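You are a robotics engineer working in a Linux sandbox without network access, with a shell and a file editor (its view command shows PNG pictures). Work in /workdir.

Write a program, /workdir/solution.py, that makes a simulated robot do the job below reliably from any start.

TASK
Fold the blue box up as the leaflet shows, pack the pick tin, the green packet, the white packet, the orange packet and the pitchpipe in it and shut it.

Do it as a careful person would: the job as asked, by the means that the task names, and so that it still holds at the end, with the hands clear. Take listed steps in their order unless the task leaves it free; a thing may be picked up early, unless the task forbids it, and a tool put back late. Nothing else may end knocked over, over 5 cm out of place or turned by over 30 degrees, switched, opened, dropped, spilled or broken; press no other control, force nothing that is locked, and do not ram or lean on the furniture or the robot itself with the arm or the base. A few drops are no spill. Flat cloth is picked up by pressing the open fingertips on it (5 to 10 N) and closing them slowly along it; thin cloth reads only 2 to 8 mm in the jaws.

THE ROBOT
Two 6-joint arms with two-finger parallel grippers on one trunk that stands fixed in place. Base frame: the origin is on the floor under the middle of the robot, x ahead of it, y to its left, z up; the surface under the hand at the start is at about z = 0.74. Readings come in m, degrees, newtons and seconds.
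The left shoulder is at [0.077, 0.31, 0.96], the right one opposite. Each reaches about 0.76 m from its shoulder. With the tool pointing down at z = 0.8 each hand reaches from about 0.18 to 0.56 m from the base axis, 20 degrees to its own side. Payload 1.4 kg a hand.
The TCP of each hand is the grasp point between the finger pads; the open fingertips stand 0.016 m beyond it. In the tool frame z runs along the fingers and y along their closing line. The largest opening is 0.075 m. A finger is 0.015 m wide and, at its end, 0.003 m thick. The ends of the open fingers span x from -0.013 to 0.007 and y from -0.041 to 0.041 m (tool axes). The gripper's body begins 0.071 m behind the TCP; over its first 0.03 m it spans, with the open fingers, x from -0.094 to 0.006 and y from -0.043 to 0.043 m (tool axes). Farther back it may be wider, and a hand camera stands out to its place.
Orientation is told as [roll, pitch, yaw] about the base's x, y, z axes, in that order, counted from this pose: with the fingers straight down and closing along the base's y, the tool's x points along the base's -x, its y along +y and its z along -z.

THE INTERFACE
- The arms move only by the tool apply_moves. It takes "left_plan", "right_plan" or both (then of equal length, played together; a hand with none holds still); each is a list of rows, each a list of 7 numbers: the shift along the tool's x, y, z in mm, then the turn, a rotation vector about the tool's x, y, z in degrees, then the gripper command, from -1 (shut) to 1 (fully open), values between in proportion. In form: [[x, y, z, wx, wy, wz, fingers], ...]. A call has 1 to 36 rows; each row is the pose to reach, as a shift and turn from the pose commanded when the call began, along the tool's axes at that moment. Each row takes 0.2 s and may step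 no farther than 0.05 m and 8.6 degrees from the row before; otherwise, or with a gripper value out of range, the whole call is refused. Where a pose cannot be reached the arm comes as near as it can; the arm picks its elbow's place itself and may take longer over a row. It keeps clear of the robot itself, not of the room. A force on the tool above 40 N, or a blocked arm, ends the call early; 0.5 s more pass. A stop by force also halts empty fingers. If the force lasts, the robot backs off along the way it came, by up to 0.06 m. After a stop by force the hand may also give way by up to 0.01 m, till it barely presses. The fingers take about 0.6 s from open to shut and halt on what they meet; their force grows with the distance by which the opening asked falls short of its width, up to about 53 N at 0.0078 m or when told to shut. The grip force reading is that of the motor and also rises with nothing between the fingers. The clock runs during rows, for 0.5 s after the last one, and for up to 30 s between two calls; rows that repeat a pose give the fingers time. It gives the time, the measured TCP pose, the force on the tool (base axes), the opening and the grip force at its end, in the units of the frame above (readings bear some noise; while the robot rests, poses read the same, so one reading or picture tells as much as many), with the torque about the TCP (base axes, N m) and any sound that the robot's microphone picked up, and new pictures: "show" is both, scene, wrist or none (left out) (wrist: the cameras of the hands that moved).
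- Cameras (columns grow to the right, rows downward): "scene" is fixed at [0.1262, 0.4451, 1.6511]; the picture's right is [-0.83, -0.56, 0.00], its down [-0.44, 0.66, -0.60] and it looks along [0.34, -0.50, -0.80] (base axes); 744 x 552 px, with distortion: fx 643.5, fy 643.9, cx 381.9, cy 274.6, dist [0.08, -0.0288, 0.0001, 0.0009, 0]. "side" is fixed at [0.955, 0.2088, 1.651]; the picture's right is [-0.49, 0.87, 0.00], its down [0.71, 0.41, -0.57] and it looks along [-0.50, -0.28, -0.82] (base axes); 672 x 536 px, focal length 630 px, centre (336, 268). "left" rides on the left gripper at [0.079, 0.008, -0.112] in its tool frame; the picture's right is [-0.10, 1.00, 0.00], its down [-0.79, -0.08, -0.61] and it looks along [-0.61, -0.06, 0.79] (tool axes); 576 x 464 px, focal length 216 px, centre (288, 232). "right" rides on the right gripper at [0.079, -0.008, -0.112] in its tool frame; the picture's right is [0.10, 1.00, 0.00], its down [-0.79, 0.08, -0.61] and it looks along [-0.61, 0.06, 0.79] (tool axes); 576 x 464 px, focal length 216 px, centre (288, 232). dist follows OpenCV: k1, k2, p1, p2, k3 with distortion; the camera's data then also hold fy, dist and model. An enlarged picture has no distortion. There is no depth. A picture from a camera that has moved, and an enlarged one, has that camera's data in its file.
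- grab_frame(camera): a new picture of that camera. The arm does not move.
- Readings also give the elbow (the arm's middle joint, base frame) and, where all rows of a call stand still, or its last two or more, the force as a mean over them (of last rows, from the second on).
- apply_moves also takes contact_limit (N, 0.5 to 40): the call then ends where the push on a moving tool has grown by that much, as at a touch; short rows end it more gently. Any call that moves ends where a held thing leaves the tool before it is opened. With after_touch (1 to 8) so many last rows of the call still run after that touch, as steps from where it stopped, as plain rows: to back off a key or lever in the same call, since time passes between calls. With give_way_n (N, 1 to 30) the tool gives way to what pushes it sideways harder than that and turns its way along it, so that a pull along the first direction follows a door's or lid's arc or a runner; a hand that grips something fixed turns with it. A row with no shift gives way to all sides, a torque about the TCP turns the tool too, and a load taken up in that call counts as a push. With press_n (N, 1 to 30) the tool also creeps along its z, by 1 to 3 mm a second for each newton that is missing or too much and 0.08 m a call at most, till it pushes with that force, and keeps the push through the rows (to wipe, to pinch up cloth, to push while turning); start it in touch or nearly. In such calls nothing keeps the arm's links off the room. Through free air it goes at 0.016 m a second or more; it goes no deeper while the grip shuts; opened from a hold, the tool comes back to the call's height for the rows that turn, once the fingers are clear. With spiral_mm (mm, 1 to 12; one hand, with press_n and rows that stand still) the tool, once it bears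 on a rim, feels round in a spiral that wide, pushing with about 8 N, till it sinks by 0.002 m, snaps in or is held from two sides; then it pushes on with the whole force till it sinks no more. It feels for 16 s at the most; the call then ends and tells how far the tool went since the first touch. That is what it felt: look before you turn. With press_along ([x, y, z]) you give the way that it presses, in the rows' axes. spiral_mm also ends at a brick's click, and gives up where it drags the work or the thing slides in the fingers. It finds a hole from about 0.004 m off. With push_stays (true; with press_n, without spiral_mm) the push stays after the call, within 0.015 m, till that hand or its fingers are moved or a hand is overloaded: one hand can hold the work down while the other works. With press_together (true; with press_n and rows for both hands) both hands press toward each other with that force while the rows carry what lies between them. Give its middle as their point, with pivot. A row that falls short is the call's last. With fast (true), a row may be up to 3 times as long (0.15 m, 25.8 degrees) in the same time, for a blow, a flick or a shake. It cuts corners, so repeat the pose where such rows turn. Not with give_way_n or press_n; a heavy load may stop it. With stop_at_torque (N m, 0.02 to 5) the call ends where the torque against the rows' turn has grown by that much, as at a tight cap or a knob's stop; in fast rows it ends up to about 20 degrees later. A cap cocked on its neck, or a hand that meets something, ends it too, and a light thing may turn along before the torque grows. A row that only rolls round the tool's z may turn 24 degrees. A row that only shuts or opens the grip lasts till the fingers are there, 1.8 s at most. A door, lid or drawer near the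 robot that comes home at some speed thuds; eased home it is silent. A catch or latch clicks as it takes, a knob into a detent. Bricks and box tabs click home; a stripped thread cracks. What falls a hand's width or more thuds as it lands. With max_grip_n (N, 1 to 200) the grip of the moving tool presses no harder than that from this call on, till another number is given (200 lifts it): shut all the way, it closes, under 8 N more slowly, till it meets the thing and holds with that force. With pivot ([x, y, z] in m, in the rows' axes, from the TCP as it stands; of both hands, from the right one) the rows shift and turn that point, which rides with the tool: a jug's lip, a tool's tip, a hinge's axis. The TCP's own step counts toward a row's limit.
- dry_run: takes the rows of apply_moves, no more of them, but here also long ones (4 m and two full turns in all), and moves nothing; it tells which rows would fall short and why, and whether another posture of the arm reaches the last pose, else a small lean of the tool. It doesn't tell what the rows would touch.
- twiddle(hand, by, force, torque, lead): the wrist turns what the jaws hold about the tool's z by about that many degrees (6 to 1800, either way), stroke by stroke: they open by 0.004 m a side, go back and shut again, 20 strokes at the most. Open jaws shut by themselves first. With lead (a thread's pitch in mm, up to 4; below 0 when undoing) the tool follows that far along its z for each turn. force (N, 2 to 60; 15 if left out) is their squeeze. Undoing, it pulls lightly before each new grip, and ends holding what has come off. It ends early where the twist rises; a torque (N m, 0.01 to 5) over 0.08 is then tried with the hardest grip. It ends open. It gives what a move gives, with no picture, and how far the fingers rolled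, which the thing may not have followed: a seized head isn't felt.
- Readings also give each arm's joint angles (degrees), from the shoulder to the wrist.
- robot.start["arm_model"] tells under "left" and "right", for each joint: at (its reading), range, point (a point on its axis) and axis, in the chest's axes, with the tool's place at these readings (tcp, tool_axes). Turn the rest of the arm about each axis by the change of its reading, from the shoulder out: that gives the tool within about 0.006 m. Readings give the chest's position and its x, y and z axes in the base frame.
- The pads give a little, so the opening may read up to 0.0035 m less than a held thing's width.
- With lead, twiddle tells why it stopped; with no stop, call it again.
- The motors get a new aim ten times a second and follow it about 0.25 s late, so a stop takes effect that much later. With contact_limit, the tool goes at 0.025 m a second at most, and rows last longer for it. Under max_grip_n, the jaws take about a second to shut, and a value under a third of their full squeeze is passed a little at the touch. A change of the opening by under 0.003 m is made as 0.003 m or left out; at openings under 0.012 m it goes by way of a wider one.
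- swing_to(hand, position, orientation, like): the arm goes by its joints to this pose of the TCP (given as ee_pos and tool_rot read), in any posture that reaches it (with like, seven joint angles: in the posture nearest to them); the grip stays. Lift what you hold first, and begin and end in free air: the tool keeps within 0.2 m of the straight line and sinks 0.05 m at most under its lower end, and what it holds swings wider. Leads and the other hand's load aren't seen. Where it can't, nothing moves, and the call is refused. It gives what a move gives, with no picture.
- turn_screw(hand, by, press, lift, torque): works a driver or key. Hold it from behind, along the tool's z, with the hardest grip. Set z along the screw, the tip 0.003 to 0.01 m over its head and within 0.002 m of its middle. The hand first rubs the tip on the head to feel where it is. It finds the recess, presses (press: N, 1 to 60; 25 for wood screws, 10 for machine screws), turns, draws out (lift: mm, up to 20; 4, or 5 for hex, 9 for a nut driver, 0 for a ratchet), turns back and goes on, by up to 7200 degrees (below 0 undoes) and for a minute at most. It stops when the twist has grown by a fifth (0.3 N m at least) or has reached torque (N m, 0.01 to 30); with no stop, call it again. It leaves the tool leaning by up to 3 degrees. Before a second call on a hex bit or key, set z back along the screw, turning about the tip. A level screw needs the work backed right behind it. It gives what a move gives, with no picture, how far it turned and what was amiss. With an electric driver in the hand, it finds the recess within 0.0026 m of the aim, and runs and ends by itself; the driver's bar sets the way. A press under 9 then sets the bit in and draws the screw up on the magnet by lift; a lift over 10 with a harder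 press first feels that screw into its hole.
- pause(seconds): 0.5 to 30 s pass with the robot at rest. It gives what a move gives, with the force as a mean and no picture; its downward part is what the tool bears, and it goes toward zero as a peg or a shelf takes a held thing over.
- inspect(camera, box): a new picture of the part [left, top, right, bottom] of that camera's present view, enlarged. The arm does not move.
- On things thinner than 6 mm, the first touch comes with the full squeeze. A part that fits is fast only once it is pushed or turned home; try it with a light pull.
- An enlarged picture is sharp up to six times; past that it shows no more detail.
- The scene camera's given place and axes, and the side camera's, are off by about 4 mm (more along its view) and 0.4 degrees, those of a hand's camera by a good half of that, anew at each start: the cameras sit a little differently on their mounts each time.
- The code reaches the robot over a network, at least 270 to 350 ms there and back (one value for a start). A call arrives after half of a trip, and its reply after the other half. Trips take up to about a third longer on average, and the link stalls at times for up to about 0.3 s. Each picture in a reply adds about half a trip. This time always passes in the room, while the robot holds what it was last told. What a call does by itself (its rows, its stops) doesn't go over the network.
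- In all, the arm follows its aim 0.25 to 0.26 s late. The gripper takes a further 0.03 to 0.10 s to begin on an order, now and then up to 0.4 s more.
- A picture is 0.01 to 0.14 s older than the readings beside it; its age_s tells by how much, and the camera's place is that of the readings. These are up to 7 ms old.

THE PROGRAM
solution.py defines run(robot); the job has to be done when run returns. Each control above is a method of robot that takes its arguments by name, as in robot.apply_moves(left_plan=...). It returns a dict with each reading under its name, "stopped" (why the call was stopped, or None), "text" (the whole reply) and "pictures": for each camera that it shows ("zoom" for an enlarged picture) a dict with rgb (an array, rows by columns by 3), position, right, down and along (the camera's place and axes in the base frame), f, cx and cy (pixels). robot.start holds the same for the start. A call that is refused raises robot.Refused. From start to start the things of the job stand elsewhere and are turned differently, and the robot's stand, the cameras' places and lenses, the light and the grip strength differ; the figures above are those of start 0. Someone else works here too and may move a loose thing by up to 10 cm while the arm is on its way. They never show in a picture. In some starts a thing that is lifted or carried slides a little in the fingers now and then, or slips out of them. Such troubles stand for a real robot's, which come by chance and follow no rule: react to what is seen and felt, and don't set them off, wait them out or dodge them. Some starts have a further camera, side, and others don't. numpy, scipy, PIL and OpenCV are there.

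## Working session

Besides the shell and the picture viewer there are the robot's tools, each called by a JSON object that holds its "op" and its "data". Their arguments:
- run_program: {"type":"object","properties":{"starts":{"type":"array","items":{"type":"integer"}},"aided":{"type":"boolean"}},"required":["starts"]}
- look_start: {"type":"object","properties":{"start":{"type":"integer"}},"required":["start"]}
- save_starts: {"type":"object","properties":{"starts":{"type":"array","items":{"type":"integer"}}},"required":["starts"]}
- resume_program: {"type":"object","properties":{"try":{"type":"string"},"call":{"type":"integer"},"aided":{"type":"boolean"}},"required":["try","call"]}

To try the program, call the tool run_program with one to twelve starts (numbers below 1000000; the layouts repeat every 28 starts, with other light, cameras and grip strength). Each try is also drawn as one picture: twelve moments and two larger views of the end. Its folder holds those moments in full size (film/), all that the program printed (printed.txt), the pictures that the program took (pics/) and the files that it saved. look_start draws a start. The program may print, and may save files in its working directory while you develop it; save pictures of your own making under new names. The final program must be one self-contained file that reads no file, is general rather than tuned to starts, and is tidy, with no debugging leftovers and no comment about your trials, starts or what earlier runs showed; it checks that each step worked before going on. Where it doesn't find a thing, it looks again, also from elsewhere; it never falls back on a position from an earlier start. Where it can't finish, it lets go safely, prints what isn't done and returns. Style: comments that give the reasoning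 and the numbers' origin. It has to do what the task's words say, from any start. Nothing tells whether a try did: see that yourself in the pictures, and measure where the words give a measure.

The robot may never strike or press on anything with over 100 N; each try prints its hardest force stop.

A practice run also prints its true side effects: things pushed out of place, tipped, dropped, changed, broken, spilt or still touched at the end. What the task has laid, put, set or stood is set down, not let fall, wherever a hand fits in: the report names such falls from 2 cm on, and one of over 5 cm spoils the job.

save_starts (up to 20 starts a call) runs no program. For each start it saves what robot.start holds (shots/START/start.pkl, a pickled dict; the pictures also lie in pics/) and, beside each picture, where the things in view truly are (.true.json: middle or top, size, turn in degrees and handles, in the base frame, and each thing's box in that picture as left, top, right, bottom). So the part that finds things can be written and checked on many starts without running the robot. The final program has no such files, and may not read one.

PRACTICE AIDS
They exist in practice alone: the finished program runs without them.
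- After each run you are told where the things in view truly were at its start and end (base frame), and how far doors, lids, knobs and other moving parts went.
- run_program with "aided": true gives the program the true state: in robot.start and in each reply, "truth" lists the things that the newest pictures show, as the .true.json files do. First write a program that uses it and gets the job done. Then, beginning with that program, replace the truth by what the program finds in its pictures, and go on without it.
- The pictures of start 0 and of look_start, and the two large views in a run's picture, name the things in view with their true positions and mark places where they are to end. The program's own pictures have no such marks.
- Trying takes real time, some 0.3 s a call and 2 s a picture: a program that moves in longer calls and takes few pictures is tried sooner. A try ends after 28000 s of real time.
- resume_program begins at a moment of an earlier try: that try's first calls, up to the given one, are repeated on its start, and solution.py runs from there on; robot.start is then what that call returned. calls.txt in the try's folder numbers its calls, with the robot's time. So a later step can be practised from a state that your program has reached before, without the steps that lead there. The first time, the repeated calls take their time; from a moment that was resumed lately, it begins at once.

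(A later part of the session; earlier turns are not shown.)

```bash
cd /workdir && ls && wc -l src/*.py && cat src/40_hands.py
```

```text
__pycache__
b.sh
dev.sh
exp
last.sh
old
pics
runs
shots
solution.py
src
start0
tools
v
   169 src/10_geom.py
   155 src/20_box.py
   474 src/30_vision.py
   271 src/40_hands.py
   485 src/50_place.py
   529 src/60_job.py
   118 src/90_dev.py
  2201 total


# --------------------------------------------------------------------------- the hands

TIP = pose([0, 0, 14.5 * MM])  # the fingers' ends, seen from the TCP
OPEN = 75.0
# N m per radian, from how far each joint gives way while a hand presses on the table.
STIFFNESS = np.array([260, 350, 200, 48, 15, 11.0])
# The hand's shape in mm from the fingers' ends, measured in close-ups. A finger thickens toward
# its root, and its edge on the tool's -x side slants at 43 degrees.
FINGER = np.array([(0, 2.5), (22, 6), (30, 7), (40, 11), (60, 20), (72, 24)])
PALM = np.array([(x, y, -100, 18) for x in (-77, -45, -12) for y in (-27, 0, 27)]
                + [(-44, 0, -135, 32), (-44, 0, -170, 32)]  # the neck
                + [(x, 0, -145, 12) for x in (0, 20, 40, 60)] + [(82, 0, -135, 22)])  # the camera
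BEAM = (np.eye(4), (-0.2, -0.5, 0), (0.165, 0.5, 0.857))  # the part of the robot that it keeps off


def finger_face(spacing):
    """Points over a finger's outer face: (x, thickness, z)."""
    return np.array([(x, np.interp(depth, *FINGER.T), -depth) for depth in np.arange(0, 73, spacing)
                     for x in np.linspace(-6 - 0.93 * depth, 6, 2 + int(depth / (spacing + 4)))])


FINE_FACE, COARSE_FACE = finger_face(2), finger_face(12)


def first_free(ways):
    """The first of some (lack of room, ...) that lacks next to none, or else the least bad one."""
    tried = []
    for way in ways:
        if way[0] < 0.003:
            return way
        tried.append(way)
    return min(tried, key=lambda way: way[0])


@dataclasses.dataclass(frozen=True)
class Tip:
    """Where the fingers' ends are to be, in a frame that lies on the table (mm, degrees, N)."""
    place: tuple
    lean: tuple = (0, 0)  # how far the wrist leans toward the frame's x and y
    yaw: float = 0.0  # at 0 the fingers close along y, and the camera stands out toward -x
    width: float = 0.0
    finger: int = 0  # place is that of the pad on the tool's +y or -y side; 0: midway between them
    push: tuple = (0, 0, 0)  # on the work
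    squeeze: bool = False  # the jaws are told to shut, and `width` is that of what they hold
    carry: np.ndarray = dataclasses.field(default_factory=pose)  # moves the frame, hand and all

    def but(self, **changes):
        return dataclasses.replace(self, **changes)

    def shifted(self, *by):
        return self.but(place=np.add(self.place, by), push=(0, 0, 0))

    def pressing(self, force, sideways=(0, 0)):
        return self.but(push=(*sideways, -force))

    def opening(self):
        return 0.0 if self.squeeze else self.width

    def pose(self, frame):
        nod, tilt, _ = rot_z(-self.yaw) @ [*self.lean, 0]
        axes = rot_z(self.yaw) @ rot_vec((-tilt, 0, 0)) @ rot_vec((0, nod, 0)) @ TOOL_DOWN
        middle = self.place - axes[:, 1] * self.finger * self.width / 2
        return frame @ self.carry @ pose(middle * MM, axes)


class Hands:
    """Moves the hands to true poses: it allows for the joints' offsets and for their softness."""

    def __init__(self, robot):
        self.robot, self.reply = robot, robot.start
        self.chain = {h: Chain(robot.start, h) for h in HANDS}
        self.offset = {h: np.zeros(6) for h in HANDS}
        self.aim = {h: read_pose(robot.start, h) for h in HANDS}
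        self.opening = {h: self.width(h) for h in HANDS}
        self.clicks = 0

    def width(self, hand):
        return self.reply[hand + '_grip_width'] / MM

    def joints(self, hand):
        """The joint angles as read, made exact from the finer reading of the pose."""
        coarse = np.array(self.reply[hand + '_joint angles'])[Chain.USED]
        return self.chain[hand].solve(read_pose(self.reply, hand), coarse, margin=-20)[0]

    def links(self, hand):
        return self.chain[hand].forward(self.joints(hand) + self.offset[hand])

    def tip(self, hand):
        return self.links(hand)[0] @ TIP

    def posture(self, hand, tip, frame, ease=0):
        """The joint readings that give this tip, or None where the arm doesn't reach it.

        For that the wrist may lean by up to `ease` degrees more: toward the shoulder where the
        place is far, and away from it where the hand's camera would meet the trunk."""
        chain = self.chain[hand]
        toward = unit((apply(inverse(frame @ tip.carry), chain.points[0]) / MM - tip.place)[:2])
        for more in sorted(range(-min(ease, 16), ease + 1, 2), key=abs):
            goal = tip.but(lean=tip.lean + more * toward).pose(frame)
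            q, reached = chain.solve(goal @ inverse(TIP), chain.guess(goal), margin=-3)
            _, points, axes = chain.forward(q)
            levers = np.cross(axes, apply(goal, [0, tip.finger * tip.width / 2 * MM, 0]) - points)
            q += np.degrees(levers @ (frame[:3, :3] @ tip.push) / STIFFNESS) - self.offset[hand]
            if (reached and np.all((q > chain.low + 2.5) & (q < chain.high - 2.5))
                    and distances([BEAM], self.body(hand, q, tip.width)).min() > 0.003):
                return q
        return None

    def needed_posture(self, hand, tip, frame, ease):
        q = self.posture(hand, tip, frame, ease)
        if q is None:
            raise Trouble(f'the {hand} hand does not reach {np.round(tip.pose(frame)[:3, 3], 3)}')
        return q

    def body(self, hand, q, width):
        """Spheres (x, y, z, radius) that fill a hand, its wrist's motors and its forearm."""
        tool, points, axes = self.chain[hand].forward(q)
        x, thick, z = COARSE_FACE.T
        local = np.vstack([np.c_[x, s * (width + thick) / 2, z, thick / 2] for s in (1, -1)] + [PALM])
        arm = [(*(points[4] + along * axes[4]), 0.032) for along in (-0.03, 0.03)] + [(*points[3], 0.046)]
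        arm += [(*(points[3] + k / 4 * (points[2] - points[3])), 0.036) for k in (1, 2, 3, 4)]
        return np.vstack([np.c_[apply(tool @ TIP, local[:, :3] * MM), local[:, 3] * MM], arm])

    def clearance(self, state, blocks):
        """For each sphere of one arm or both (joint readings and opening), the way to what is nearest.

        The robot keeps off itself by its readings, and wants its arms 18 mm apart (asked by dry_run)."""
        read = [self.body(h, s[:6], s[6]) for h, s in state.items()]
        true = [self.body(h, s[:6] + self.offset[h], s[6]) for h, s in state.items()]
        room = np.minimum(distances([BEAM], np.vstack(read)), distances(blocks or [BEAM], np.vstack(true)))
        if len(state) == 1:
            return room
        apart = np.minimum(between(*read) - 0.018, between(*true))
        return np.minimum(room, np.r_[apart.min(1), apart.min(0)])

    def raised(self, hand, state, height, aside=0.0):
        """A hand's joints and opening with its tool lifted to a height and moved toward its own
        side, or as near to that as it goes."""
        tool = self.chain[hand].forward(state[:6])[0]
        tool[:3, 3] += 0, SIGN[hand] * aside, max(0, height - tool[2, 3])
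        return np.r_[self.chain[hand].solve(tool, state[:6], margin=4)[0], state[6]]

    def states_between(self, start, end):
        """States from one to another, in steps that are short enough for a row."""
        count = 0
        for h in HANDS:
            tools = [self.chain[h].forward(q)[0] for q in np.linspace(start[h][:6], end[h][:6], 4)]
            shift, turn = np.max([gap(a, b) for a, b in zip(tools, tools[1:])], 0)
            count = max(count, math.ceil(3 * shift / 0.035 - 0.01), math.ceil(3 * turn / 7.5 - 0.01))
        return [{h: start[h] + (end[h] - start[h]) * (k + 1) / count for h in HANDS}
                for k in range(count)]

    def travel(self, frame, goals, blocks):
        """Bring hands to their tips through free air: by the lowest way that stays 20 mm off
        everything (or as far off as its ends are), together or one after the other."""
        start = {h: np.r_[self.joints(h), self.width(h)] for h in HANDS}
        end = {**start, **{h: np.r_[self.needed_posture(h, tip, frame, 45), tip.width]
                           for h, tip in goals.items()}}
        need = np.minimum(self.clearance(start, blocks), self.clearance(end, blocks)).clip(None, 0.02)

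        def leg(group, state):
            """Ways for some hands at rising heights, each with the room that it lacks."""
            for height, aside in ((0, 0), (0.87, 0), (0.93, 0), (0.85, 0.1), (1.02, 0), (0.93, 0.12)):
                states = [state, state]
                for ends, *detour in ((start, height, aside), (end, height, aside), (end, 0, 0)):
                    via = {**state, **{h: self.raised(h, ends[h], *detour) for h in group}}
                    states += self.states_between(states[-1], via)
                yield max((need - self.clearance(s, blocks)).max() for s in states), group, states[1:]

        def route(order):
            legs = []
            for group in order:
                legs.append(first_free(leg(group, legs[-1][2][-1] if legs else start)))
            return max(lack for lack, _, _ in legs), legs

        orders = [[tuple(goals)]] + ([[(h,), (OTHER[h],)] for h in HANDS] if len(goals) > 1 else [])
        lack, legs = first_free(map(route, orders))
        if lack > 0.018:
            raise Trouble('there is no free way for the hands')
        for _, group, states in legs:
            states += states[-1:] * 2  # time to come to rest, as pictures follow
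            self.play({h: [(self.chain[h].forward(s[h][:6])[0], s[h][6]) for s in states] for h in group})
        for h in HANDS:
            self.confirm_aim(h)

    def go(self, frame, ways, step=30.0, turn=8.0, dwell=0.0, grip=None, holding=False):
        """Lead the hands in step through their lists of tips, by at most `step` mm a row."""
        rows = {h: [] for h in ways}
        last = {h: (self.aim[h], self.opening[h]) for h in ways}
        for k in range(max(map(len, ways.values()))):
            tips = {h: way[min(k, len(way) - 1)] for h, way in ways.items()}
            goal = {h: (self.chain[h].forward(self.needed_posture(h, tip, frame, 12))[0], tip.opening())
                    for h, tip in tips.items()}
            count = 1
            for h in ways:
                shift, angle = gap(last[h][0] @ TIP, goal[h][0] @ TIP)
                # The jaws close by some 25 mm in a row's time; 15 leaves them a reserve.
                count = max(count, shift / MM / step, angle / turn,
                            abs(goal[h][1] - last[h][1]) / min(step, 15))
            for share in np.arange(1, math.ceil(count) + 1) / math.ceil(count):
                for h in ways:
                    (a, wide_a), (b, wide_b) = last[h], goal[h]
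                    rows[h].append((blend(a, b, share), wide_a + share * (wide_b - wide_a)))
            last = goal
        self.play({h: r + [r[-1]] * round(dwell / 0.2) for h, r in rows.items()}, grip, holding)

    def grip(self, hand, width, force=200):
        self.play({hand: [(self.aim[hand], width)] * 3}, force)

    def rise(self, height):
        """Lift the hands straight up to a height. The one that is higher stays so by up to 60 mm,
        as its arm may pass over the other hand. If they still meet, they go one by one."""
        lead = {h: np.clip(self.aim[h][2, 3] - self.aim[OTHER[h]][2, 3], 0, 0.06) for h in HANDS}
        for group in (HANDS, ['left'], ['right'], ['left']):
            rows = {}
            for h in group:
                state = self.raised(h, np.r_[self.joints(h), self.opening[h]], height + lead[h])
                goal = self.chain[h].forward(state[:6])[0]
                rows[h] = [(blend(self.aim[h], goal, k / 10), self.opening[h]) for k in range(1, 11)]
            with contextlib.suppress(Trouble):
                self.play(rows)
                if group is HANDS:
                    break
        for h in HANDS:
            self.confirm_aim(h)

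    def confirm_aim(self, hand):
        """Rows count from the pose last commanded, which a call that fell short leaves in doubt. In
        free air a hand rests within 4 mm of it; if this one doesn't, its aim is set anew."""
        here = read_pose(self.reply, hand)
        shift, turn = gap(self.aim[hand], here)
        if shift > 0.006 or turn > 2:
            self.aim[hand] = here
            with contextlib.suppress(self.robot.Refused):
                self.reply = self.robot.swing_to(
                    hand=hand, position=self.reply[hand + '_ee_pos'], orientation=self.reply[hand + '_tool_rot'],
                    like=self.reply[hand + '_joint angles'])

    def play(self, rows, grip=None, holding=False):
        """Send rows of (pose, opening), 36 a call. The robot stops when something leaves its jaws,
        and takes card that springs off a finger for that; unless a hand is `holding`, the rows go on."""
        for _ in range(8):
            plans, grip, count = {'max_grip_n': grip} if grip else {}, None, len(next(iter(rows.values())))
            for h in rows:
                steps = [(inverse(self.aim[h]) @ t, w) for t, w in rows[h][:36]]
                plans[h + '_plan'] = [[*(t[:3, 3] / MM).tolist(), *vec_rot(t[:3, :3]).tolist(),
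                                       float(np.clip(2 * w / OPEN - 1, -1, 1))] for t, w in steps]
            try:
                self.reply = self.robot.apply_moves(**plans)
            except self.robot.Refused as refusal:
                raise Trouble(f'a move was refused: {refusal}') from None
            for h in rows:
                self.aim[h], self.opening[h] = rows[h][:36][-1]
            self.clicks += self.reply['text'].count('click')
            stop, done = self.reply['stopped'], 36
            if stop or 'out of reach' in self.reply['text']:
                # A stop puts the aims of both arms where the arms are, so a hand at rest loses its push.
                moved, rows = tuple(rows), {h: rows.get(h) or [(self.aim[h], self.opening[h])] * count for h in HANDS}
                self.aim.update({h: read_pose(self.reply, h) for h in (HANDS if stop else moved)})
                if not stop or 'left the tool' not in stop:
                    raise Trouble(stop or 'out of reach')
                if holding:
                    raise Slipped(stop)
                row = re.search(r'row (\d+)', stop)
                done = min(max(int(row[1]) - 2, 0) if row else 36, count - 1)
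            if done >= count:
                return
            rows = {h: rest[done:] for h, rest in rows.items()}
        raise Trouble('the robot keeps stopping')
```

```bash
cd /workdir && cat src/60_job.py
```

```text
# --------------------------------------------------------------------------- the job

# Card springs back: a crease that is held for 3 s comes to rest at about 0.58 of the angle at
# which it was held. So each one is folded well beyond where it is to stay.
DWELL = 3.0
ON_FRONT = Tip((-68, 55, 51), (-33, 40), -80)  # the left hand on the front wall, out of the lid's way


def behind(panel, angles, x, y, lean, force=0.0, yaw=0.0):
    """Shut fingers that just touch a panel's outer face, with their ends over its point (x, y)."""
    t = panel_poses(angles)[panel]
    tip = Tip(on_panel(panel, angles, x, y, 0), lean, yaw)
    face = apply(inverse(t) @ tip.pose(np.eye(4)), np.vstack([FINE_FACE, FINE_FACE * [1, -1, 1]]) * MM)
    depth = face[inside(PANELS[panel].outline, face[:, :2]), 2].max() / MM
    return tip.but(place=tip.place - t[:3, 2] * depth, push=force * t[:3, 2])


class Job(Workplace):
    """The leaflet's steps. Places are in mm in the box's frame; the right hand does most work."""

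    def lay_out(self):
        """Put the blank where both hands reach all of it, with its lid away from the robot."""
        self.station = on_table(0.435, self.lane())
        self.until('lay the blank out', lambda: not self.misplaced(), self.settle)

    def lane(self):
        """The y at which the box is worked: between the table's middle, where there is most room,
        and 0.08 m to the right, where both hands reach best."""
        return (apply(self.table, [0.19, 0.355, 0])[1] - 0.08) / 2

    def prise(self, panel, edge, out, yaw=0, nod=0):
        """Raise a flat panel by some 13 degrees, enough for a finger to get under it.

        One fingertip stands on the table beyond the free edge, and the other on the card within
        the crease. They squeeze about as hard as the inner one's friction bears, and the edge
        clings to the outer one as the hand rocks inward."""
        out = np.array(out)
        outer = int(np.sign(rot_z(yaw)[:2, 1] @ out))

        def tip(finger, rock, z, width=74):  # the jaws' middle stays 38 mm within the edge
            place = edge + out * (finger * width / 2 - 38)
            return Tip((*place, z), (nod, 0) - rock * out, yaw, width, finger * outer)

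        landing = tip(1, -7, 0).shifted(*9 * out, 0)
        self.approach(right=landing.shifted(0, 0, 65))
        self.expect({panel: (13, 0, 40)})
        self.go(right=[landing.shifted(0, 0, 14)])
        self.go(step=8, right=[landing, landing.pressing(4), tip(1, -7, 0).pressing(4, -3 * out),
                               tip(0, -3.5, CARD / 2).pressing(15, -out)])
        self.hands.grip('right', 0, 15)
        width = self.hands.width('right')
        rock = 33 if width > 34 else 0  # else the finger has slid over the edge
        self.go(turn=4, dwell=2, right=[tip(-1, r, CARD, width).but(squeeze=True).pressing(18) for r in (0, rock)])
        self.hands.opening['right'] = self.hands.width('right')
        self.go(dwell=0.4, grip=200, right=[tip(0, rock, 36, 72)])
        self.go(right=[tip(0, rock / 2, 80, 72)])

    def hold(self, hand, tip, force):
        """Press the box down with a hand that is over the place."""
        self.go(**{hand: [tip.shifted(0, 0, 15)]})
        self.go(step=8, **{hand: [tip, tip.pressing(force)]})

    def sweep(self, panel, x, edge, nod, last_lean, furthest, hardest):
        """One hand presses the card to the table, and the other takes a side or a wing over, whose
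        free edge (at y = ±edge in the blank) is off the table.

        That edge clings to a finger's flank and won't slide along it, so the tip follows an arc
        that keeps the edge 10 mm up the flank. The crease's resistance grows with its angle."""
        hand = panel.split()[0]
        s, helper = SIGN[hand], OTHER[hand]

        def tip(angle, least=0):
            lean = np.interp(angle, (25, 45, 85, 135), (26 + 0.7 * rise, 26, 23, last_lean))
            below = 10 * math.sin(math.radians(min(90, lean + angle)))
            force = np.interp(angle, (0, furthest - 15, furthest), (0, 8.5, hardest))
            touch = behind(panel, {panel: angle}, x, s * (edge - below), (nod, s * lean), force)
            push = touch.push * [1, 0, 1] - [0, s * max(least, -s * touch.push[1]), 0]
            # Pushed along the table, a leaning finger would dig into it, so it lifts off early.
            x_, y, z = touch.place
            return touch.but(place=(x_, y, max(z, 5 if rise else 4) + 4 * (rise > 0) * (now + 5 < angle < 70)), push=push)

        # The wings are off the table while the lid is, which goes down once the finger is under one.
        # Both hands then push sideways, or the edge would slide down the flank and shove the box off.
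        height = on_panel(PANELS[panel].parent, self.box.angles, x, 0, 0)[2]
        rise = min(height, 22) if height > 4 else 0
        now, least = max(self.angle(panel), rise), 3.5 * (rise > 0)
        entry, holder = tip(now).shifted(0, s * 14, 0), Tip((x, -s * 12, CARD), (nod - 4, -s * 27))
        firm = holder.pressing(22, (0, s * least))
        touch = holder.shifted(0, 0, height) if rise else firm
        self.approach(**{hand: entry.shifted(0, s * 10, 75), helper: holder.shifted(0, 0, 80)})
        self.expect({panel: (0.58 * furthest, 0, 120)} | dict.fromkeys(carried_by(panel)[1:], (-15, -60, 10)))
        self.go(step=15, **{helper: [holder.shifted(0, 0, 40), holder.shifted(0, 0, height), touch],
                            hand: [entry.shifted(0, s * 8, 28)]})
        if rise:
            self.go(step=5, **{hand: [entry, tip(now, 1), tip(now + 5, least)], helper: [touch, touch, firm.but(push=(0, s * least, -3))]})
        angles = [*np.arange(now + 12, furthest - 20, 18), furthest - 15, furthest]
        self.go(step=8, dwell=DWELL, **{hand: [entry, tip(now)] * (not rise) + [tip(a, least) for a in angles],
                                        helper: [firm]})
        self.go(step=15, **{hand: [tip(furthest - 25).shifted(0, 0, 3), tip(furthest - 50).shifted(0, 0, 8),
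                                   tip(80).shifted(0, s * 8, 20), tip(80).shifted(0, s * 20, 55)]})
        self.go(step=15, **{helper: [holder, holder.shifted(0, 0, 30), holder.shifted(0, 0, 85)]})

    # ---- 2: the sides

    def raise_sides(self):
        """The sides have to rest nearly upright: else their ears stand too high, and jam under the
        inner wall. Beyond 135 degrees the ears meet the flat end walls and give way outward."""
        for side, s in SIGN.items():
            def attempt():
                self.until(f'prise up the {panel}', lambda: self.angle(panel) > 8,
                           lambda: self.prise(panel, (0, s * 133.2), (0, s), nod=-6 - 2 * s))
                self.sweep(panel, 0, 133.2, 0, 11, 149, 17)

            panel = side + ' side'
            self.until(f'fold the {panel}', lambda: self.angle(panel) > 70, attempt)

    # ---- 3: the ears

    def turn_ears(self):
        for side, (end, e) in itertools.product(HANDS, (('front', -1), ('back', 1))):
            panel = f'{side} {end} ear'
            self.until(f'fold the {panel} in', lambda: self.angle(panel) > 72,
                       lambda: self.turn_ear(panel, side, e))

    def turn_ear(self, panel, hand, e):
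        """Take an ear round its crease (e: -1 in front, 1 behind) and squeeze it against its side,
        while the other hand holds the floor down. The finger starts low and leans out, so that it
        tips the ear's end up; else that end digs into the floor."""
        s, helper = SIGN[hand], OTHER[hand]

        def tip(angle, z, lean, force=0.0, radius=44 if e < 0 else 41):
            c, n = math.cos(math.radians(angle)), math.sin(math.radians(angle))
            nod = 16 if e > 0 else np.clip(8 + angle / 3, 5, 26)
            return Tip((e * (68 + radius * c), s * (89 - radius * n), z), (-nod, s * lean),
                       push=(-e * force * n, -s * force * c, 0))

        now = min(self.angle(panel), 0)
        first, holder = tip(now - 22, 9, 30, radius=50), Tip((-35 if e < 0 else 0, -s * 28, CARD), (-5, -s * 26))
        self.approach(**{hand: first.shifted(0, s * 15, 60), helper: holder.shifted(0, 0, 70)})
        self.expect({panel: (88, -60, 120), hand + ' side': (80, 50, 95)})
        self.hold(helper, holder, 22)
        self.go(**{hand: [first]})
        self.go(step=10, dwell=DWELL, **{hand: [
            tip(now, 9, 30), tip(0, 9, 30), tip(20, 10, 30, 1.5), tip(40, 12, 30, 3), tip(60, 19, 24, 4),
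            tip(80, 27, 16, 4), tip(100, 32, 8, 4), tip(118, 23, 0, 4), tip(135, 14, -2, 5, 38)]})
        self.go(step=15, **{hand: [tip(115, 12, 0), tip(90, 11, 8), tip(65, 11, 12), tip(45, 12, 15),
                                   tip(45, 75, 15)]})
        if e > 0:  # the ears have pushed the side outward a little, so it is stood up again
            upright = behind(hand + ' side', {hand + ' side': 90}, 20, s * 124, (-12, s * 12), 3)
            self.go(step=15, dwell=1, **{hand: [upright.shifted(0, s * 25, 35), upright.shifted(0, s * 20, 0), upright]})
            self.go(step=15, **{hand: [upright.shifted(0, s * 18, 0), upright.shifted(0, s * 22, 40)]})
        self.go(**{helper: [holder.shifted(0, 0, 20), holder.shifted(0, 0, 70)]})

    # ---- 4 and 5: the front wall, and the inner wall rolled over it

    def build_front(self):
        """The front wall stays up only while the inner wall holds it, and the tabs click home."""
        self.hands.clicks = 0
        self.until('lock the front wall', lambda: self.angle('front') > 80 and self.hands.clicks > 0,
                   self.roll_front)
        self.box = self.box.folded({'top': 90, 'inner': 90})

    def roll_front(self):
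        """The left hand pinches the left side upright and presses the box down, while the right one
        brings up the front wall and rolls the inner wall over the ears."""
        slope, tipped = 90 - self.angle('left side'), turn_about(PANELS['floor'].point, (0, 1, 0), 7)
        for nod in range(-8, -24, -3):  # so far that the hand still reaches when it tips the box
            pinch = Tip((5, 86.5, 3), (nod, 0))
            if self.hands.posture('left', pinch.but(carry=tipped), self.box.frame) is not None:
                break
        slant = pinch.but(lean=(nod, slope), width=34).shifted(0, 1, 0)
        self.approach(left=slant.shifted(0, 65 * math.tan(math.radians(slope)), 65),
                      right=Tip((-175, -45, 100), (-8, 0), 90))
        self.go(left=[slant.shifted(0, 2, 10)])
        self.go(step=8, dwell=0.4, left=[pinch.but(width=16), pinch.but(width=10).pressing(4), pinch.pressing(4)])
        front, curl = self.angle('front'), self.angle('top') + self.angle('inner')
        self.expect({h + ' side': (90, 60, 95) for h in HANDS} | {'front': (90, 0, 100), 'inner': (98, 0, 110)})
        if front < 30 or curl < 50:
            self.lift_front(pinch, front, curl)
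        else:  # it has sprung back from an earlier attempt; the inner finger passes high over the strip
            start = self.outside(front, 36, -36, 72).shifted(-12, 0, 0)
            self.go(left=[pinch.pressing(14)], right=[start.shifted(-10, 0, 45), start])
            self.go(step=9, right=[self.outside(angle, 36, -36, 72) for angle in (front, (front + 90) / 2, 90)]
                    + [self.outside(88, *way) for way in ((36, -32, 58), (36, -8, 47), (27, 0, 36))])
        self.lock_front(pinch)

    @staticmethod
    def outside(front, height, nod, width):
        """Open jaws with the outer pad on the front wall, its end this far up that wall."""
        overhang = (48 - height) * max(0, math.tan(math.radians(nod + 90 - front)))
        return Tip(on_panel('front', {'front': front}, -71.5 - height, -50, 0.5 + overhang), (nod, -18), 90, width, 1)

    def lift_front(self, pinch, front, curl):
        """One finger carries the inner wall up and over, which brings the front wall after it. To let
        it under that wall's edge, the left hand first tips the box up a little."""
        def lifting(front, curl, nod, along=0.0):
            # The edge clings 10 mm up the finger's flank while the finger pushes along the card.
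            # The strip's two creases give in about the ratio that the pictures show.
            edge = on_panel('inner', {'front': front, 'top': 0.3 * curl, 'inner': 0.7 * curl}, -173.7, -45, 0)
            push = rot_vec((0, front + curl, 0)) @ [along, 0, 2 * (curl > 0)]
            return Tip(edge + rot_vec((0, nod, 0)) @ [-4, 0, -10], (nod, 0), 90, push=push)

        def carried(front, top, inner, nod, width, force):
            a = front + top + inner
            place = on_panel('inner', {'front': front, 'top': top, 'inner': inner}, -160, -50, 2.5)
            push = rot_vec((0, a, 0)) @ [0, 0, force]
            return Tip(place, (nod, max(-18, 15 - a / 5)), 90, width, -1, np.minimum(push, (np.inf, np.inf, 0)))

        height = on_panel('inner', self.box.angles, -173.7, -45, 0)[2]
        tilt = math.degrees(max(0, 20 - height) / 245)  # the edge lies 245 mm from the back crease
        front = max(front, 9 - curl / 2)
        entry = lifting(front, curl, -8).shifted(-10, 0, 0)
        self.go(step=15, left=[pinch.but(carry=turn_about(PANELS['floor'].point, (0, 1, 0), tilt))], right=[entry])
        self.go(step=7, right=[lifting(front, curl, -14, 2)])
        self.go(step=4, left=[pinch, pinch.pressing(14)], right=[lifting(front, curl, -14, 4)])
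        self.go(step=7, right=[lifting(f, max(c, curl), nod, along) for f, c, nod, along in
                               ((front - 3, 20, -14, 5), (15, 27, -17, 4), (28, 32, -20, 2), (42, 36, -20, 0))
                               if f > front - 4])
        # The three creases give one after the other. The jaws open early, since they lag, and then
        # the finger would slide toward the creases; the other finger comes down outside the wall.
        self.go(step=9, right=[carried(*way) for way in (
            (62, 10, 9, -20, 30, 2), (84, 8, 7, -20, 66, 3), (90, 20, 11, -18, 66, 6), (90, 42, 12, -14, 66, 6),
            (88, 62, 11, -9, 66, 6), (86, 80, 11, -5, 66, 7), (85, 94, 14, -5, 66, 8), (86, 97, 35, -3, 54, 7),
            (88, 97, 58, 0, 30, 3))])

    def lock_front(self, pinch):
        """Squeezed low down by a rising finger, the tabs scrape over the floor to its slots; the hand
        leans inward, or its pads would squash the wall's top. The left hand then presses that top's
        inner edge, which takes the tabs home at 20 to 25 N if the squeeze is a light one."""
        self.go(step=6, right=[self.outside(90, 18, 0, 22), self.outside(90, 6, 4, 28)])
        self.go(step=2, right=[self.outside(90, height, 4, width) for height, width in ((6, 24), (7, 20), (9, 16))])
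        astride = self.outside(90, 11, 4, 12.5).but(squeeze=True)
        for force in (12, 24):
            self.go(dwell=1.2, grip=force, right=[astride])
            if self.hands.width('right') < 10.5:  # three layers of card
                break
< truncated lines 239-263 >
...p((22, -86.5, 13), (-50, 0), carry=about_crease(tilt, lift=0))
        self.approach(right=pinch.but(width=30).shifted(0, 0, 70))
        self.go(right=[pinch.but(width=30).shifted(0, 0, 4)])
        self.go(step=8, dwell=0.4, right=[pinch.but(width=16), pinch.but(width=8), pinch])

        edge = apply(self.table, [0, 0.355, 0])[0]
        self.station = on_table(max(0.35, edge + 0.08), self.lane() - 0.005, -5)
        # Upright, the hand leans 40 degrees outward and reaches only to x = 0.32, so the tray slides
        # toward the robot as it rolls; its crease stays 25 mm or more within the table's edge.
        slide = (self.station[0, 3] + 0.0715 - max(0.31, edge + 0.025)) / MM
        self.box = Box(self.station, self.box.angles)
        self.expect({'floor': (0, 0, 60), 'back': (38, 0, 60)})

        def rolled(tilt, lift=1.0):
            return pinch.but(carry=about_crease(tilt, slide * max(0, tilt - 8) / 82, lift))

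        self.go(step=20, holding=True, right=[rolled(max(tilt, 8), 3)])
        self.go(step=15, turn=6, dwell=DWELL, holding=True,
                right=[rolled(t) for t in (20, 30, 45, 60, 75, 90) if t > tilt])
        self.go(step=15, turn=6, holding=True,
                right=[rolled(75), rolled(60, 2), rolled(45, 3), rolled(20, 3), rolled(0, 2), rolled(0, 0)])
        free = pinch.but(width=24, carry=pose())
        self.go(right=[free, free.but(lean=(-35, 0)).shifted(0, 0, 20),
                       free.but(lean=(-20, 0)).shifted(0, 0, 70)])

    def fold_flap(self):
        def attempt():
            self.crease_back()
            self.fork_flap()

        self.until('fold the flap', lambda: self.angle('flap') > 40 and self.angle('back') < 20, attempt)

    def fork_flap(self):
        """The raised lid is taken between the open jaws, one finger behind the flap and one on the
        lid's face. They shut as they lay the lid back, which folds the flap and flattens the back
        wall again, so that the wings can be pressed against the table."""
        def fork(back, nod, width, inward=25, force=0, pull=0):
            a = math.radians(back)
            return Tip(on_panel('lid', {'back': back}, 251.5 - inward, -35, -CARD), (nod, -8), 90, width, 1,
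                       (force * math.sin(a) - pull, 0, -force * math.cos(a)))

        def closing(back, nod, force=0):
            # The flap's end (38.4 mm from its crease) stays at the depth on the outer finger at
            # which it was caught, as it won't slide there.
            slope = math.radians(back + nod)
            share = min(1, (depth - 25 * math.sin(slope)) / 38.4)
            return fork(back, nod, max(25, 38.4 * math.sqrt(1 - share ** 2) + 25 * math.cos(slope) - 4),
                        force=force, pull=4)

        holder = Tip((-25, 20, CARD), (-14, 0), -20, 60)
        self.approach(left=holder.shifted(0, 0, 80),
                      right=fork(self.angle('back'), -17, 72, 29).shifted(-12, 0, 45))
        self.hold('left', holder, 20)
        back = self.angle('back')
        depth = 63 * math.sin(math.radians(back - 17))
        self.expect({'back': (10, 0, 45), 'flap': (60, 0, 85)})
        self.go(right=[fork(back, -17, 72, 29)])
        self.go(step=8, right=[closing(back, -17)])
        self.go(step=8, right=[closing(0.7 * back + 3.6, -20, 1),
                               closing(0.4 * back + 7.2, -24, 2), closing(12, -31, 3)])
        self.go(step=8, dwell=DWELL, right=[fork(10, -34, 8, 8, 2, 7)])
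        self.go(step=15, right=[fork(11, -28, 50, 15), fork(22, -25, 50, 15),
                                fork(22, -25, 50, 15).shifted(-20, 0, 50)])
        self.go(left=[holder.shifted(0, 0, 20), holder.shifted(0, 0, 60), holder.shifted(0, 60, 75)])

    def fold_wings(self):
        def attempt():
            if on_panel(panel, self.box.angles, 192, SIGN[side] * 120.3, 0)[2] < 6:
                self.prise(panel, (192, SIGN[side] * 120.3), (0, SIGN[side]), nod=-24)
            else:
                self.sweep(panel, 188, 120.3, -26, 22, 160, 10)

        for side in HANDS:
            panel = side + ' wing'
            self.until(f'fold the {panel}', lambda: self.angle(panel) > 86, attempt)

    # ---- the things

    def pack(self):
        self.until('pack all five things', lambda: len(self.packed) == len(THINGS), self.pack_next, tries=20)

    def pack_next(self):
        """Pack the first thing that is still waiting, or lay it so that it can be."""
        for thing in (thing for thing in THINGS if thing not in self.packed):
            if thing not in self.places:
                self.locate(thing, 'right')
            try:
                if way := self.way_to_slot(thing, self.places[thing]):
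                    self.carry(thing, *way)
                elif self.in_slot(thing, 14):
                    self.locate(thing, 'right')  # the fingers don't fit around it, so it may have to do
                elif not self.bring_near(thing):
                    del self.places[thing]  # something else may have been taken for it
                    continue
            except Slipped:  # wherever it has fallen, it is taken up again and set down
                print(f'The {thing.name} slipped.')
                self.laid.discard(thing)
                self.let_go()
                return self.locate(thing, 'right')
            # One that lies in the box, but not quite clear of the wings or the flap, is laid once more.
            if self.in_slot(thing, 14 if thing in self.laid else 0):
                self.packed.add(thing)
            self.laid = self.laid | {thing} if self.in_box(thing) else self.laid - {thing}
            return None
        for thing in self.packed:  # perhaps one of these only seems to be in the way
            self.locate(thing, 'right')
        self.packed = {thing for thing in self.packed if self.in_slot(thing, 14)}
        raise Trouble('no hand can get at the rest')

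    def in_slot(self, thing, slack):
        return self.in_box(thing, slack) and gap(self.places[thing], self.slot(thing))[0] < 0.016

    def bring_near(self, thing):
        """Lay a thing beside the box, turned for its slot; failing that, take it half the way."""
        def packable(goal):  # even if the thing ends a little off it
            return all(self.way_to_slot(thing, goal @ pose(0.01 * off, rot_z(10 * off[0])))
                       for off in np.array([(0, 0, 0), (1, 1, 0), (-1, -1, 0)]))

        here, outlines = self.places[thing], self.box.outlines()
        side = np.sign(apply(inverse(self.box.frame), here[:3, 3])[1])
        beside = apply(self.box.frame, [0.02, side * 0.18, 0])
        goals = (on_table(*spot[:2], thing.slot[2] + turn) for spot in self.free_spots(thing, outlines, beside)
                 for turn in (0, 180, 35, 215, -35, 145))
        halfway = (pose(spot, here[:3, :3]) for spot in self.free_spots(thing, outlines, (here[:3, 3] + beside) / 2)
                   if np.linalg.norm(spot - here[:3, 3]) > 0.03)
        return self.shift_thing(thing, filter(packable, goals)) or self.shift_thing(thing, halfway)

    def slot(self, thing):
        """A thing's place on the floor, moved by up to 6 mm where a neighbour lies off its own."""
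        def room(shift):
            low, high = nominal + shift - half, nominal + shift + half
            gaps = [(np.maximum(low - other[1], other[0] - high) - (0, 9)).max()  # 9 mm for a finger
                    for other in map(self.extent, self.packed - {thing})]
            return min(6, *gaps, *(low - FREE_FLOOR[0]), *(FREE_FLOOR[1] - high)) - 0.1 * np.abs(shift).sum()

        nominal, half = np.array(thing.slot[:2]), (thing.footprint() @ rot_z(thing.slot[2])).max(0)[:2] / MM
        x, y = nominal + max(itertools.product(range(-6, 7, 2), repeat=2), key=room)
        return self.box.frame @ pose((x * MM, y * MM, CARD * MM))

    def way_to_slot(self, thing, frame):
        """How to take a thing from here to its slot, where the jaws close along y, or None."""
        turns = range(0, 360, 30) if thing.round else (thing.slot[2], thing.slot[2] + 180)
        turns, slot = [turn for turn in turns if abs(wrap(heading(frame) + turn)) < 110], self.slot(thing)
        for grip in self.grips(thing, frame, sorted(turns, key=lambda t: abs(wrap(heading(frame) + t))),
                               [(-18, 0), (-26, 0), (-9, 0)]):
            if lift := self.lift_for(thing, grip, slot):
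                return grip, slot, lift
        return None

    # ---- 8: the lid

    def shut(self):
        def closure():
            return self.angle('back') + self.angle('lid')

        def attempt():
            if 40 < closure() < 155:
                self.lay_lid_back()
            rest = np.clip(self.angle('flap'), 52, 68)
            if closure() < 155:
                self.swing_lid(rest)
            else:  # it stays so low only where the flap's end is caught on or behind the front wall
                self.approach(right=self.straddle(self.angle('lid'), 85).shifted(-8, 0, 45))
            try:
                if closure() < 170:
                    self.tuck_flap(rest)
                self.press_lid()
            finally:
                self.expect({'back': (88, 0, 95), 'flap': (88, 30, 115), 'lid': (92, 0, 95)})

        self.until('shut the lid', lambda: closure() > 176 and self.angle('back') > 80, attempt)

    def lay_lid_back(self):
        """A lid that has got away stands half open, and from there it would come down before the back
        wall is up. So it is pressed flat again."""
        way = [Tip(on_panel('lid', {name: share * self.angle(name) for name in ('back', 'lid')}, 200, -20, -CARD),
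                   (-25 - 20 * share, -10), 90, finger=-1) for share in (1, 0.8, 0.6, 0.4, 0.2, 0.03)]
        self.approach(left=ON_FRONT.shifted(0, 0, 30), right=way[0].shifted(-45, 0, 30))
        self.go(step=8, left=[ON_FRONT, ON_FRONT.pressing(12)])
        self.expect({'back': (8, 0, 60), 'lid': (5, 0, 60)})
        self.go(step=12, dwell=DWELL, right=[way[0].shifted(-12, 0, 0), *way])
        self.go(step=15, right=[way[-1].shifted(-10, 0, 40), way[-1].shifted(-30, 0, 100)])
        self.go(step=15, left=[ON_FRONT, ON_FRONT.shifted(0, 0, 30)])
        self.look()

    def swing_lid(self, rest):
        """The right hand hooks a finger behind the flap, which rests at this angle, and draws the lid over
        the box, while the left one holds the front wall down. The lid stays nearly in line with the back
        wall until that stands, so that the wings pass over the ears."""
        def hook(back, lid, bend, nod):
            # At first the flap's end lies on the finger's flank, bent a little more so that its spring
            # makes it cling. Later the finger's end lies on the flap.
            angles = {'back': max(back, self.angle('back')), 'lid': lid, 'flap': rest + bend}
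            slope = max(sum(angles.values()), 90 - nod)
            end = on_panel('flap', angles, 289.9, -30, 0)
            return Tip(end + rot_vec((0, -slope, 0)) @ [-22, 0, -4], (nod, -18), 90)

        way = [hook(*point) for point in (
            (0, 0, self.angle('flap') - rest, -24), (0, 0, 14, -24), (20, 4, 14, -24), (34, 9, 14, -24),
            (50, 18, 14, -24), (70, 25, 12, -24), (85, 30, 10, -26), (90, 42, 8, -30), (90, 52, 8, -32),
            (90, 58, 8, -34))]
        self.approach(left=ON_FRONT.shifted(0, 0, 30), right=way[0].shifted(6, 0, 50))
        self.go(step=8, left=[ON_FRONT, ON_FRONT.pressing(10)],
                right=[way[0].shifted(6, 0, 25), way[0].shifted(10, 0, 0)])
        self.expect({'back': (90, 0, 95), 'flap': (rest, 30, 90), 'lid': (55, 0, 95)})
        self.go(step=15, right=way[:-1])
        self.go(step=15, left=[ON_FRONT, ON_FRONT.shifted(-5, 12, 8), ON_FRONT.shifted(-10, 70, 25)])
        self.go(step=8, right=way[-1:])
        self.look()
        if self.angle('back') < 75 or self.angle('lid') < 45:
            self.expect({'back': (50, 0, 95), 'lid': (30, 0, 95)})
            raise Trouble('the lid has not come along')

    @staticmethod
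    def straddle(lid, flap, force=0):
        """Open jaws astride the corner of lid and flap, the front finger's end 22 mm down the flap. At a
        flap of 106 degrees the rear one just touches the lid, and keeps the push from opening it."""
        angles = {'back': 90, 'lid': lid, 'flap': flap}
        return Tip(on_panel('flap', angles, 273.5, -15, 1), (min(32 - lid, -33), -18), 90, 29, 1,
                   force * panel_poses(angles)['flap'][:3, 2])

    @staticmethod
    def on_lid(lid, nod):
        """The rear finger's end on the lid, 22 mm from the flap."""
        return Tip(on_panel('lid', {'back': 90, 'lid': lid}, 229.5, -15, 1), (nod, -18), 90, 34, -1)

    def tuck_flap(self, rest):
        """Bend the flap so far that its end passes behind the front wall (98 degrees is the least), and
        lower it in. That takes 10 N, so the left hand stands behind the box as a stop."""
        stop, now = Tip((86, 0, 0), (-9, 30), -4, 55, 1), max(58, self.angle('lid'))
        self.travel(left=stop.shifted(15, 30, 60))
        self.go(left=[stop.shifted(10, 0, 20)])
        self.go(step=6, left=[stop.shifted(1, 0, 8), stop, stop.pressing(15)])
        self.go(step=6, right=[self.straddle(now, rest + 8).shifted(0, -5, 3)])
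        self.go(step=6, dwell=1, right=[self.straddle(max(now, lid), flap, force) for lid, flap, force in
                                        ((61, 85, 1), (64, 98, 2), (65, 106, 3), (65, 106, 10))])
        self.expect({'flap': (100, 60, 115), 'lid': (max(now, 67), 50, 85)})
        self.look()
        if self.angle('flap') < 70:
            raise Trouble('the finger has slid off the flap')
        self.go(step=4, right=[self.straddle(lid, 106, 10) for lid in (70, 75, 79) if lid > min(now, 78)])
        self.go(step=4, right=[self.straddle(80, 100, 2), self.on_lid(82, -28).pressing(2)])
        self.go(step=15, left=[stop.shifted(3, 0, 5), stop.shifted(10, 10, 20),
                               stop.shifted(15, 60, 60), Tip((100, 130, 90), (-10, 20), 0, 50)])
        self.go(step=6, right=[self.on_lid(83, -8).pressing(2)])

    def press_lid(self):
        """The flap's spring against the inner wall keeps the lid where it is pressed to."""
        shut = self.on_lid(90, 0)
        self.go(step=6, dwell=DWELL, right=[self.on_lid(85, 0), shut.pressing(10)])
        self.go(step=15, right=[shut.shifted(0, 0, 10), shut.shifted(0, -30, 80), shut.shifted(-20, -40, 170)])

    def steps(self):
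        return [self.survey, self.lay_out, self.raise_sides, self.turn_ears, self.build_front,
                self.crease_back, self.fold_flap, self.fold_wings, self.pack, self.shut, self.travel_alone]


def run(robot):
    job = Job(robot)
    for step in job.steps():
        try:
            step()
        except Trouble as trouble:
            print(f'Not done: {trouble}.')
            job.let_go()
            return
    print('The box is folded, packed and shut.')
```

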